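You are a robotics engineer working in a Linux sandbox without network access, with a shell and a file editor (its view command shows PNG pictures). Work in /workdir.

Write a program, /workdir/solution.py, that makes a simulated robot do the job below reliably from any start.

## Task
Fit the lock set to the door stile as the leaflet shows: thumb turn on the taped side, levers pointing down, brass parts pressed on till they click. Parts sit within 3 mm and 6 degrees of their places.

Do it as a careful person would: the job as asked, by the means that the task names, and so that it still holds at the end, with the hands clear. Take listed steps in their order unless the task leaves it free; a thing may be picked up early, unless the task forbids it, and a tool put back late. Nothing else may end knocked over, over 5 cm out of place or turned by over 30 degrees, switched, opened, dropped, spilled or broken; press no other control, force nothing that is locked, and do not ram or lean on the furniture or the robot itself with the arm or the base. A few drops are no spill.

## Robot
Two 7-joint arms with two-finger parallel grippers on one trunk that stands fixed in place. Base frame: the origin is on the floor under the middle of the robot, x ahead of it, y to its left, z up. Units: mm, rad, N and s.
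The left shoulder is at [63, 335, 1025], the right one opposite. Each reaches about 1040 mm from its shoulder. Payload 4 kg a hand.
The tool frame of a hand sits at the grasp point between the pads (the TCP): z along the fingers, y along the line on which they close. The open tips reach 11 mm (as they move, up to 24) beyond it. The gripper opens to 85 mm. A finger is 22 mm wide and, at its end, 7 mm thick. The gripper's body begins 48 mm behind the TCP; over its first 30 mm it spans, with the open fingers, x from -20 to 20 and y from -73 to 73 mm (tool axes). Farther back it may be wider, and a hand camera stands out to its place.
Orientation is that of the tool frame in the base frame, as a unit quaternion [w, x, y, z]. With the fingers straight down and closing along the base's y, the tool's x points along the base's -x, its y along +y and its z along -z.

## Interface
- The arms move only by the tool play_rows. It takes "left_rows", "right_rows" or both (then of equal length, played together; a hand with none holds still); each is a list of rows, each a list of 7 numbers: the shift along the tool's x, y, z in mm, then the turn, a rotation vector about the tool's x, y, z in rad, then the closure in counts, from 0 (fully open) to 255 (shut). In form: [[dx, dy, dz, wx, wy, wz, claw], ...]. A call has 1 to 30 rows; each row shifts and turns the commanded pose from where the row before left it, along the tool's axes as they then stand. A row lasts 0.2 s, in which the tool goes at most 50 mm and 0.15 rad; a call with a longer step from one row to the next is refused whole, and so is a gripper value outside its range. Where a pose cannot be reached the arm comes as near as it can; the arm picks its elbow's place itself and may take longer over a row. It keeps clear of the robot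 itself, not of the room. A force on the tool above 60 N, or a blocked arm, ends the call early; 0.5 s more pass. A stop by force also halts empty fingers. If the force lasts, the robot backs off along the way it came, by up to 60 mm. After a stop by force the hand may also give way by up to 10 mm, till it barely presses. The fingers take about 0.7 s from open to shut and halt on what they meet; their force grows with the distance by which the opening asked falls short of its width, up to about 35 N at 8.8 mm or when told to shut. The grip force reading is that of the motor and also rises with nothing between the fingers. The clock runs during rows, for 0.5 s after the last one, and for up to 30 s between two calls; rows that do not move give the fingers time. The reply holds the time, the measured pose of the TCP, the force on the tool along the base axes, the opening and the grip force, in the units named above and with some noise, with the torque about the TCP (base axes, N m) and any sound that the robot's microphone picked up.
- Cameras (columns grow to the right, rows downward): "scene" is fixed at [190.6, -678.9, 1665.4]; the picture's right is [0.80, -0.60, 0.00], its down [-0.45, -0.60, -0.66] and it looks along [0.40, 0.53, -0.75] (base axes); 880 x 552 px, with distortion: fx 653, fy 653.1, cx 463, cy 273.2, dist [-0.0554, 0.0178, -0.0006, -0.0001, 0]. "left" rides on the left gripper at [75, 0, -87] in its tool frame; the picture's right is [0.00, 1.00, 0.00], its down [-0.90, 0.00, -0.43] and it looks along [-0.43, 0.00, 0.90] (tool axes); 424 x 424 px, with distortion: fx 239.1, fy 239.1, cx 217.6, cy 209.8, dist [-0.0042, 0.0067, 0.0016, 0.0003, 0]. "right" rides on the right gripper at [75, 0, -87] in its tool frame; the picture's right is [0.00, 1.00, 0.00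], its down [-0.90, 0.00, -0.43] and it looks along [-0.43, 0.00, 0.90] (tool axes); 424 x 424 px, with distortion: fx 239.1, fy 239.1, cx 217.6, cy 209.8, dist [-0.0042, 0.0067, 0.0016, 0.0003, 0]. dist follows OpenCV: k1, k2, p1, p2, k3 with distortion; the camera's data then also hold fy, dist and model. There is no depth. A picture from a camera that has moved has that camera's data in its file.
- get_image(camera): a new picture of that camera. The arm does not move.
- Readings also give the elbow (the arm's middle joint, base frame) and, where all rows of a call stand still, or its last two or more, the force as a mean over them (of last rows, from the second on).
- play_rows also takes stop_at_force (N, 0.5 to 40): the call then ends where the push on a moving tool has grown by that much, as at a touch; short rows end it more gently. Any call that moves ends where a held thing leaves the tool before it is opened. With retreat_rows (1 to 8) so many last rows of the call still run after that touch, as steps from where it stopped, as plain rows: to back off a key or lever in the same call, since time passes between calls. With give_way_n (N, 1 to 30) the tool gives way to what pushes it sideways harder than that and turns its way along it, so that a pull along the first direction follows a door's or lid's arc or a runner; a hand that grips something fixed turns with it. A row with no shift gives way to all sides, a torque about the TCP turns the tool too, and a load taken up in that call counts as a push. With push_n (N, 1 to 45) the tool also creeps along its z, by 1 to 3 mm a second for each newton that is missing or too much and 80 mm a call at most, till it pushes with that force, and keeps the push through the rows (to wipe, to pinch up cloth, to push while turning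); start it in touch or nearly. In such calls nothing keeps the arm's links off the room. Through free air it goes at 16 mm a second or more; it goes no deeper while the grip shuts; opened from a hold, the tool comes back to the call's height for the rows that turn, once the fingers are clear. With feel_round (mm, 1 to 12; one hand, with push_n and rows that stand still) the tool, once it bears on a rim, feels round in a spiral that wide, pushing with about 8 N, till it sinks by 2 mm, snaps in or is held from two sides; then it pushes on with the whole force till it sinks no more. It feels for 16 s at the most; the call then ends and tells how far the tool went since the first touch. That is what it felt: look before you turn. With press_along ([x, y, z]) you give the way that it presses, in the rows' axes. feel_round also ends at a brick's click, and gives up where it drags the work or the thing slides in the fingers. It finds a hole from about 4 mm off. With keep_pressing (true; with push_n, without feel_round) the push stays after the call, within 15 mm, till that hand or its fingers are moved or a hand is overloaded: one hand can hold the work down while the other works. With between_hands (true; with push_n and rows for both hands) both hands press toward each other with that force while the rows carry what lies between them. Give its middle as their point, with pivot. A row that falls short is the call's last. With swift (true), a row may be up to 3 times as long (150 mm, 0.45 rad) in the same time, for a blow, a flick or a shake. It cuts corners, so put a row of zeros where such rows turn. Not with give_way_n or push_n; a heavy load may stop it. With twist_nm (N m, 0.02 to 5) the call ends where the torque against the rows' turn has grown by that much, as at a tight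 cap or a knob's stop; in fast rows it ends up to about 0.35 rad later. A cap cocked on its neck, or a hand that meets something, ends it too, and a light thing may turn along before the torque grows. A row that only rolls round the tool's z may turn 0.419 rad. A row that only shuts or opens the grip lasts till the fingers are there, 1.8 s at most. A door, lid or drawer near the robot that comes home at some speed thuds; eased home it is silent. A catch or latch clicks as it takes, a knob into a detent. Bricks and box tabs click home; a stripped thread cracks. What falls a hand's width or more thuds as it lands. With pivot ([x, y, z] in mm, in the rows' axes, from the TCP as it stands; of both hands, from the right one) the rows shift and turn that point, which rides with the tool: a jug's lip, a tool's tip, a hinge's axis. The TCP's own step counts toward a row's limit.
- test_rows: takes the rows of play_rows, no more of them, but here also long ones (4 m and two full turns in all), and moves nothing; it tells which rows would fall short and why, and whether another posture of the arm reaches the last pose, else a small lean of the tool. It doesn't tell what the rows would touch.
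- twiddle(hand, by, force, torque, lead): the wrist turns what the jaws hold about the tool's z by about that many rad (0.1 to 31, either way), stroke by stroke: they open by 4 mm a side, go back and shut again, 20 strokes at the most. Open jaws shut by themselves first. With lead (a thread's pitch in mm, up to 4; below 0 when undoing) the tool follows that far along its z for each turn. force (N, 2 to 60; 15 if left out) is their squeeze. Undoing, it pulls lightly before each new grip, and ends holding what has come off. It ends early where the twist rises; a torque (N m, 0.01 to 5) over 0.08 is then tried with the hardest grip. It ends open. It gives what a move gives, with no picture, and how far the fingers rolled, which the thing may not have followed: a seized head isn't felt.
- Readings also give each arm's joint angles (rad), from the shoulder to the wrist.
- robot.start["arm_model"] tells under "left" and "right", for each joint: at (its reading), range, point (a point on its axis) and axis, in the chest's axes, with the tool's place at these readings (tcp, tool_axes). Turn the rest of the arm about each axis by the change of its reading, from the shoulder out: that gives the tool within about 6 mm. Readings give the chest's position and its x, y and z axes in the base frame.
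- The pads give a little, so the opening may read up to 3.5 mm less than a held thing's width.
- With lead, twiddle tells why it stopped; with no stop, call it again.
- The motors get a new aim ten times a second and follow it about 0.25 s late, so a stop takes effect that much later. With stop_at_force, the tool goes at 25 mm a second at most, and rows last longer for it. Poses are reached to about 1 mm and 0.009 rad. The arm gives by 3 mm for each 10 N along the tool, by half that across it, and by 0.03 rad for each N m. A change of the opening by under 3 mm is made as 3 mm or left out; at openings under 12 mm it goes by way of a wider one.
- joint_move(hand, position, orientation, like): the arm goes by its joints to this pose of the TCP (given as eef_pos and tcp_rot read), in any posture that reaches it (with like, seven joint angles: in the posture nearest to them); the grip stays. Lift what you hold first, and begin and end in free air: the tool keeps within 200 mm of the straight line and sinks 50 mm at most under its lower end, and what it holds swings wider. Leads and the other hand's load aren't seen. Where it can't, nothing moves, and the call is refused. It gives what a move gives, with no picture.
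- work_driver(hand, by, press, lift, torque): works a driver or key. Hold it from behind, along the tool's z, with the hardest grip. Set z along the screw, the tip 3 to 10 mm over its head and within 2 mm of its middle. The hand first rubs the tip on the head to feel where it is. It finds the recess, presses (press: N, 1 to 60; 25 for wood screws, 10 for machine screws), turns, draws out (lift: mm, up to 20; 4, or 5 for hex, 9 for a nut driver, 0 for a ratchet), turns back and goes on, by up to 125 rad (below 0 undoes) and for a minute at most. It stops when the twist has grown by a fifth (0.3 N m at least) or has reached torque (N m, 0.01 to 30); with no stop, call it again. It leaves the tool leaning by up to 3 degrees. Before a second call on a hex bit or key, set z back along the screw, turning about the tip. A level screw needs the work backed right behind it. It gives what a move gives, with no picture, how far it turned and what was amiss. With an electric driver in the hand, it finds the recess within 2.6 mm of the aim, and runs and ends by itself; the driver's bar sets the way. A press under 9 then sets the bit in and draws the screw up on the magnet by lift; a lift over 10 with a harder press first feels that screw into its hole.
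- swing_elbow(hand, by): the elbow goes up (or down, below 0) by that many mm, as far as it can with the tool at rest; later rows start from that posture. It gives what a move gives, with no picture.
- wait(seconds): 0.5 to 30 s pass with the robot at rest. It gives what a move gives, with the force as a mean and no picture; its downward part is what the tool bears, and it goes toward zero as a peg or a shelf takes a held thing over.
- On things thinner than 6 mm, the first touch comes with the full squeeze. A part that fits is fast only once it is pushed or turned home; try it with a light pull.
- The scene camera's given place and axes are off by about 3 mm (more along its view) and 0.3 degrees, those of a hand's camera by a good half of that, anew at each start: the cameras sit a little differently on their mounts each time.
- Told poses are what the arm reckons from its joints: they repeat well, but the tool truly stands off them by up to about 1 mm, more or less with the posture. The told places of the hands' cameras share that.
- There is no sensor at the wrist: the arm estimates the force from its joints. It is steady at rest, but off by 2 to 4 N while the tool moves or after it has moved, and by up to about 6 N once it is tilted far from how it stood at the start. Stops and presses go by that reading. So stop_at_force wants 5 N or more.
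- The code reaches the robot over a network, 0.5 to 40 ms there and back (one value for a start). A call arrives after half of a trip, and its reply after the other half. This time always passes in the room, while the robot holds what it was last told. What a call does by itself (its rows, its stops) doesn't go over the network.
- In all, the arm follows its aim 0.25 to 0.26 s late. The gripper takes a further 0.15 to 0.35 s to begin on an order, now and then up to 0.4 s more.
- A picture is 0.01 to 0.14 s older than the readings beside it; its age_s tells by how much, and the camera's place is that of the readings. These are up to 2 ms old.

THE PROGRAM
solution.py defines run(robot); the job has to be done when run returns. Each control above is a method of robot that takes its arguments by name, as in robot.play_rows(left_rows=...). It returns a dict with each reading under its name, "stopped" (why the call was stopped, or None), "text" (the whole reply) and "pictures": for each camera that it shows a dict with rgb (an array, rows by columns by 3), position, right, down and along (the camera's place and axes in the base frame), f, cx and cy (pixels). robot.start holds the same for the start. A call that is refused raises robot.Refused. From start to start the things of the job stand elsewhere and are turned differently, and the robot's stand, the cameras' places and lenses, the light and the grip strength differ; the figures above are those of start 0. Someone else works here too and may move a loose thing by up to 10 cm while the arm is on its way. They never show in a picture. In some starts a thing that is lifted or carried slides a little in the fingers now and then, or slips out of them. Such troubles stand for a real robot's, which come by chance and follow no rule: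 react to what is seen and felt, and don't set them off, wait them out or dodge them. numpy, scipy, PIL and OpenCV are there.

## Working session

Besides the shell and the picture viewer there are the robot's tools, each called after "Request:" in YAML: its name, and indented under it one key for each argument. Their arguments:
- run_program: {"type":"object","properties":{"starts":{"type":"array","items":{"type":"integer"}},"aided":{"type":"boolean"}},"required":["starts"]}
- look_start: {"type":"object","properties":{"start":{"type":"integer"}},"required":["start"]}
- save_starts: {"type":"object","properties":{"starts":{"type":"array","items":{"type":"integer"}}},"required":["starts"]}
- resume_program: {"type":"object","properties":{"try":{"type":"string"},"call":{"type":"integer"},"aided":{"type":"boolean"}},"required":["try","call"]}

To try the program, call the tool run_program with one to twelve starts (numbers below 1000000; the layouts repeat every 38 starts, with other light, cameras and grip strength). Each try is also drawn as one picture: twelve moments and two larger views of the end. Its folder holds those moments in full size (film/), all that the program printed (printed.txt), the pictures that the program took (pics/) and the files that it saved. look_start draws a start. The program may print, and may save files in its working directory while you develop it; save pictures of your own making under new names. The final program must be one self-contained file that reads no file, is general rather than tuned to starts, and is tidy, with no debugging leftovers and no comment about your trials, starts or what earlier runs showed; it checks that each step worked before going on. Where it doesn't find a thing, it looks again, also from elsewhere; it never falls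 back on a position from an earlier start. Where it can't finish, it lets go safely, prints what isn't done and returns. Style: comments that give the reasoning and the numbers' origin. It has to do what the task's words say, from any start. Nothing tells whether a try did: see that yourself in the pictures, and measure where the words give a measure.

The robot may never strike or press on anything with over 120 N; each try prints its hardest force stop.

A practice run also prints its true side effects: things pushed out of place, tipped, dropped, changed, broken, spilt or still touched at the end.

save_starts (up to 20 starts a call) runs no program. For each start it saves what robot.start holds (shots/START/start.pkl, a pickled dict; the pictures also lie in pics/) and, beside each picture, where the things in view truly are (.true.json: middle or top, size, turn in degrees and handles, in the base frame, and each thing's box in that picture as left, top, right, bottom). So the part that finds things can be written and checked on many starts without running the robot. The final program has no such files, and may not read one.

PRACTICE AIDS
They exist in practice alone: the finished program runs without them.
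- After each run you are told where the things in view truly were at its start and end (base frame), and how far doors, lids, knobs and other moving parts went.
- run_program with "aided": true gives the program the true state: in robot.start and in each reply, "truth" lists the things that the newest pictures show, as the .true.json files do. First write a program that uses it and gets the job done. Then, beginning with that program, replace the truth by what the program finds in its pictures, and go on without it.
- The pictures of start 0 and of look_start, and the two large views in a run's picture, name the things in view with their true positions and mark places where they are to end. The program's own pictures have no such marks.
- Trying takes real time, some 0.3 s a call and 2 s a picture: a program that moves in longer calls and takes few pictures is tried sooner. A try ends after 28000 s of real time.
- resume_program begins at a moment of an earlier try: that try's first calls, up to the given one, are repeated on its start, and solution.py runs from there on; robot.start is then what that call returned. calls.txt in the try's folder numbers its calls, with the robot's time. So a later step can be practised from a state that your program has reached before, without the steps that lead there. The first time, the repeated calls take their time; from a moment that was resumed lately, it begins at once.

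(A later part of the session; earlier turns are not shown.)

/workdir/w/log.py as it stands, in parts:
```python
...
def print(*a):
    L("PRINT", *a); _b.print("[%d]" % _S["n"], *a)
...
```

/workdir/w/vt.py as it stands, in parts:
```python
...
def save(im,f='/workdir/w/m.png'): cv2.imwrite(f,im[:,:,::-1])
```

View /tmp/m.png

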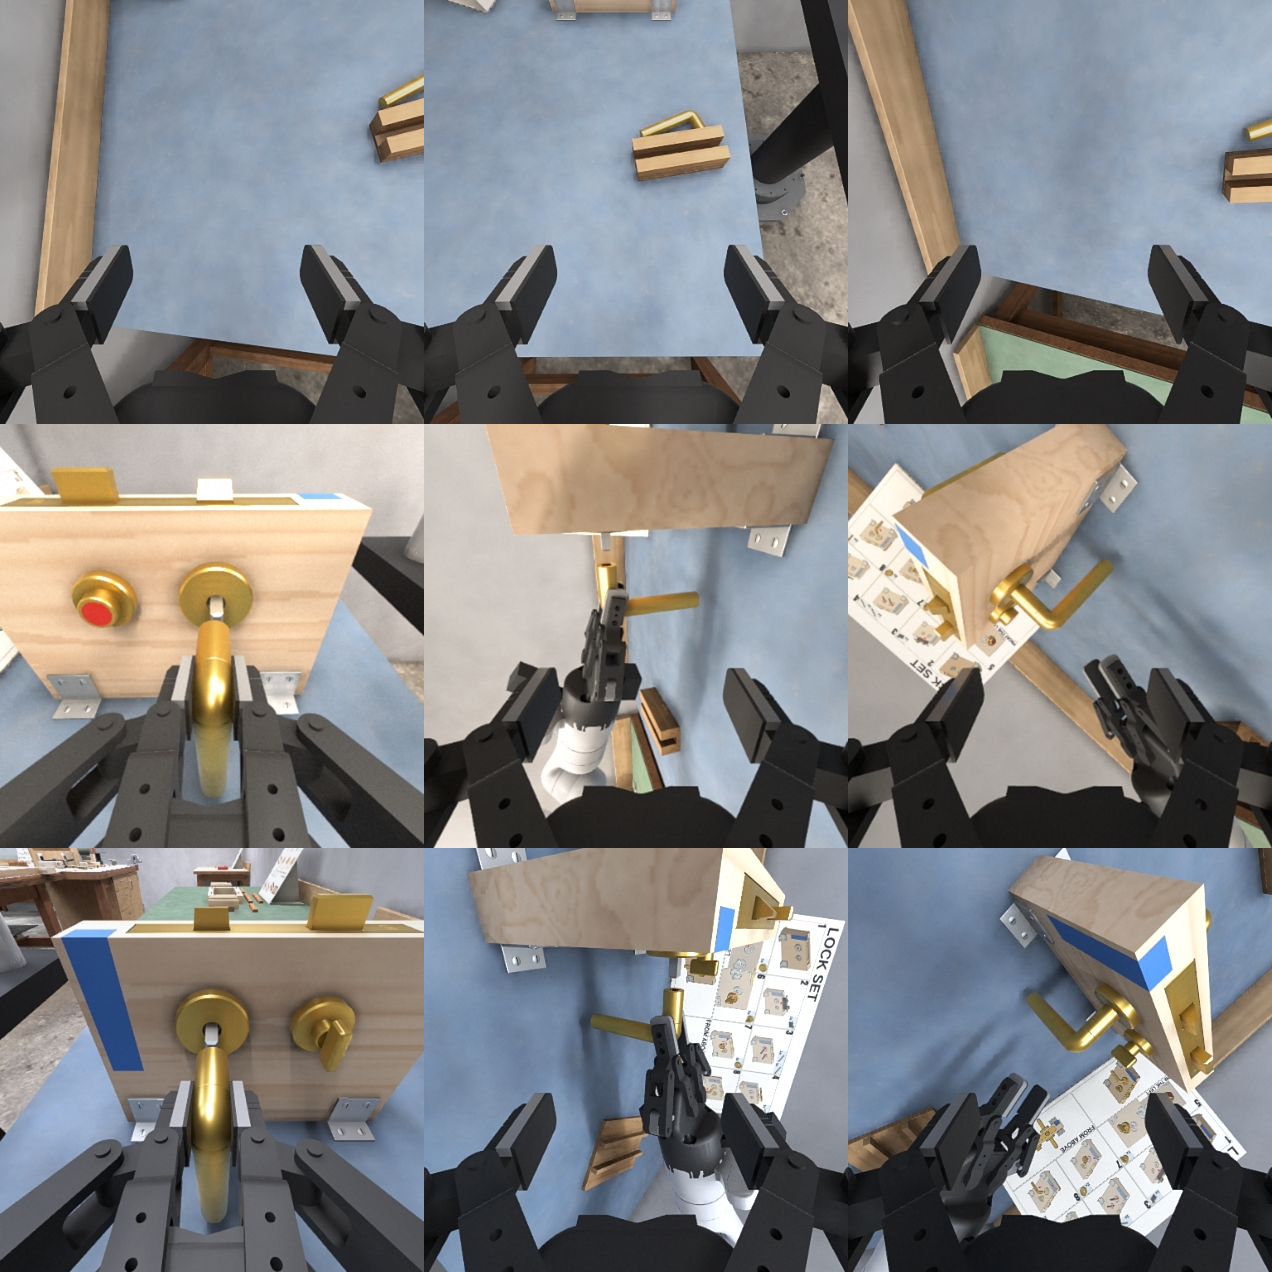

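View /tmp/m2.png

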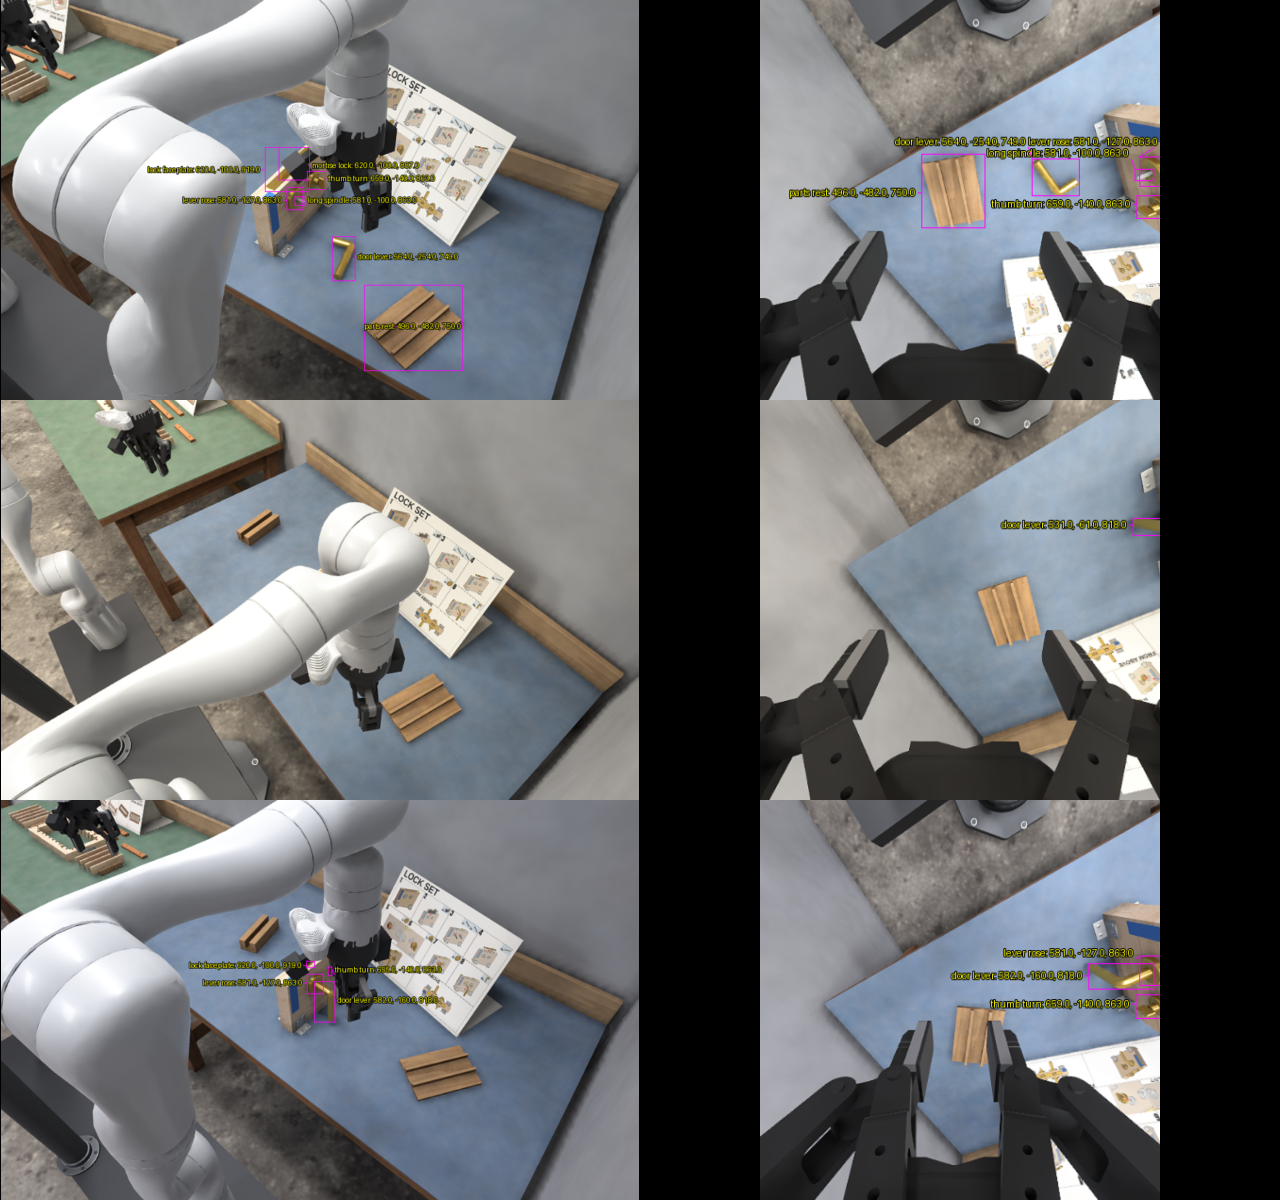

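```bash
cd /workdir; python -c "
from PIL import Image
import glob,os,json,numpy as np
W=Image.new('RGB',(424*3,424*2))
for i,(s,P,side) in enumerate(((642,(570,-30,863),-1),(645,(620,-70,863),1))):
    fs=sorted(glob.glob(f'runs/068_start{s}/pics/*.png'),key=lambda f:int(os.path.basename(f).split('_')[0]))
    ok=[]
    for f in fs:
        if 'scene' in f: continue
        j=json.load(open(f[:-3]+'json')); w=np.array(P)-j['position']
        if -w[1]*side>60 and w@j['along']/np.linalg.norm(w)>.85: ok.append(f)
    print(s,[os.path.basename(f) for f in ok[-3:]],os.path.basename(fs[-1]))
    for k,f in enumerate(ok[-3:]): W.paste(Image.open(f).convert('RGB'),(424*k,424*i))
W.save('/tmp/m.png')"
```

```text
642 ['641_right.png', '650_right.png', '655_right.png'] 780_right.png
645 ['715_right.png', '718_left.png', '720_right.png'] 850_left.png
```

View /tmp/m.png

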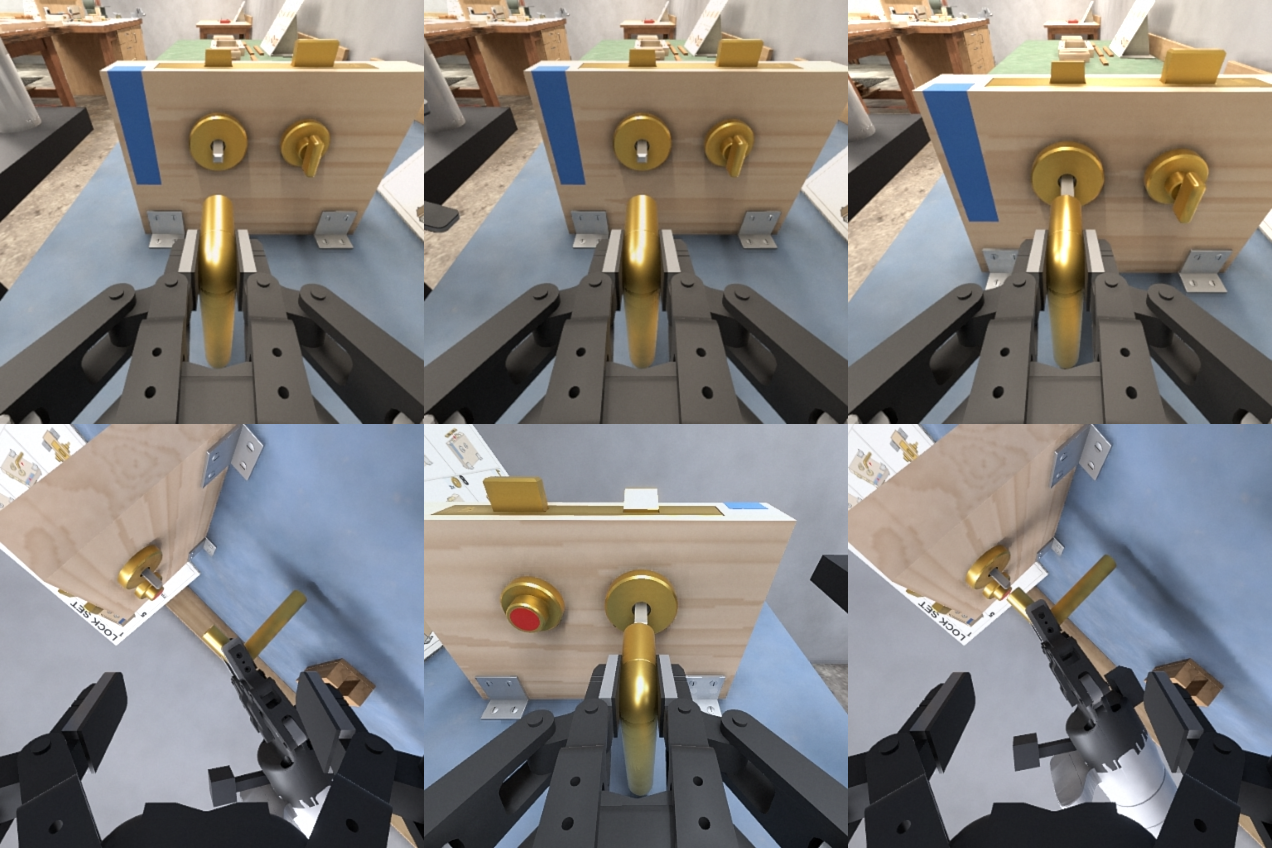

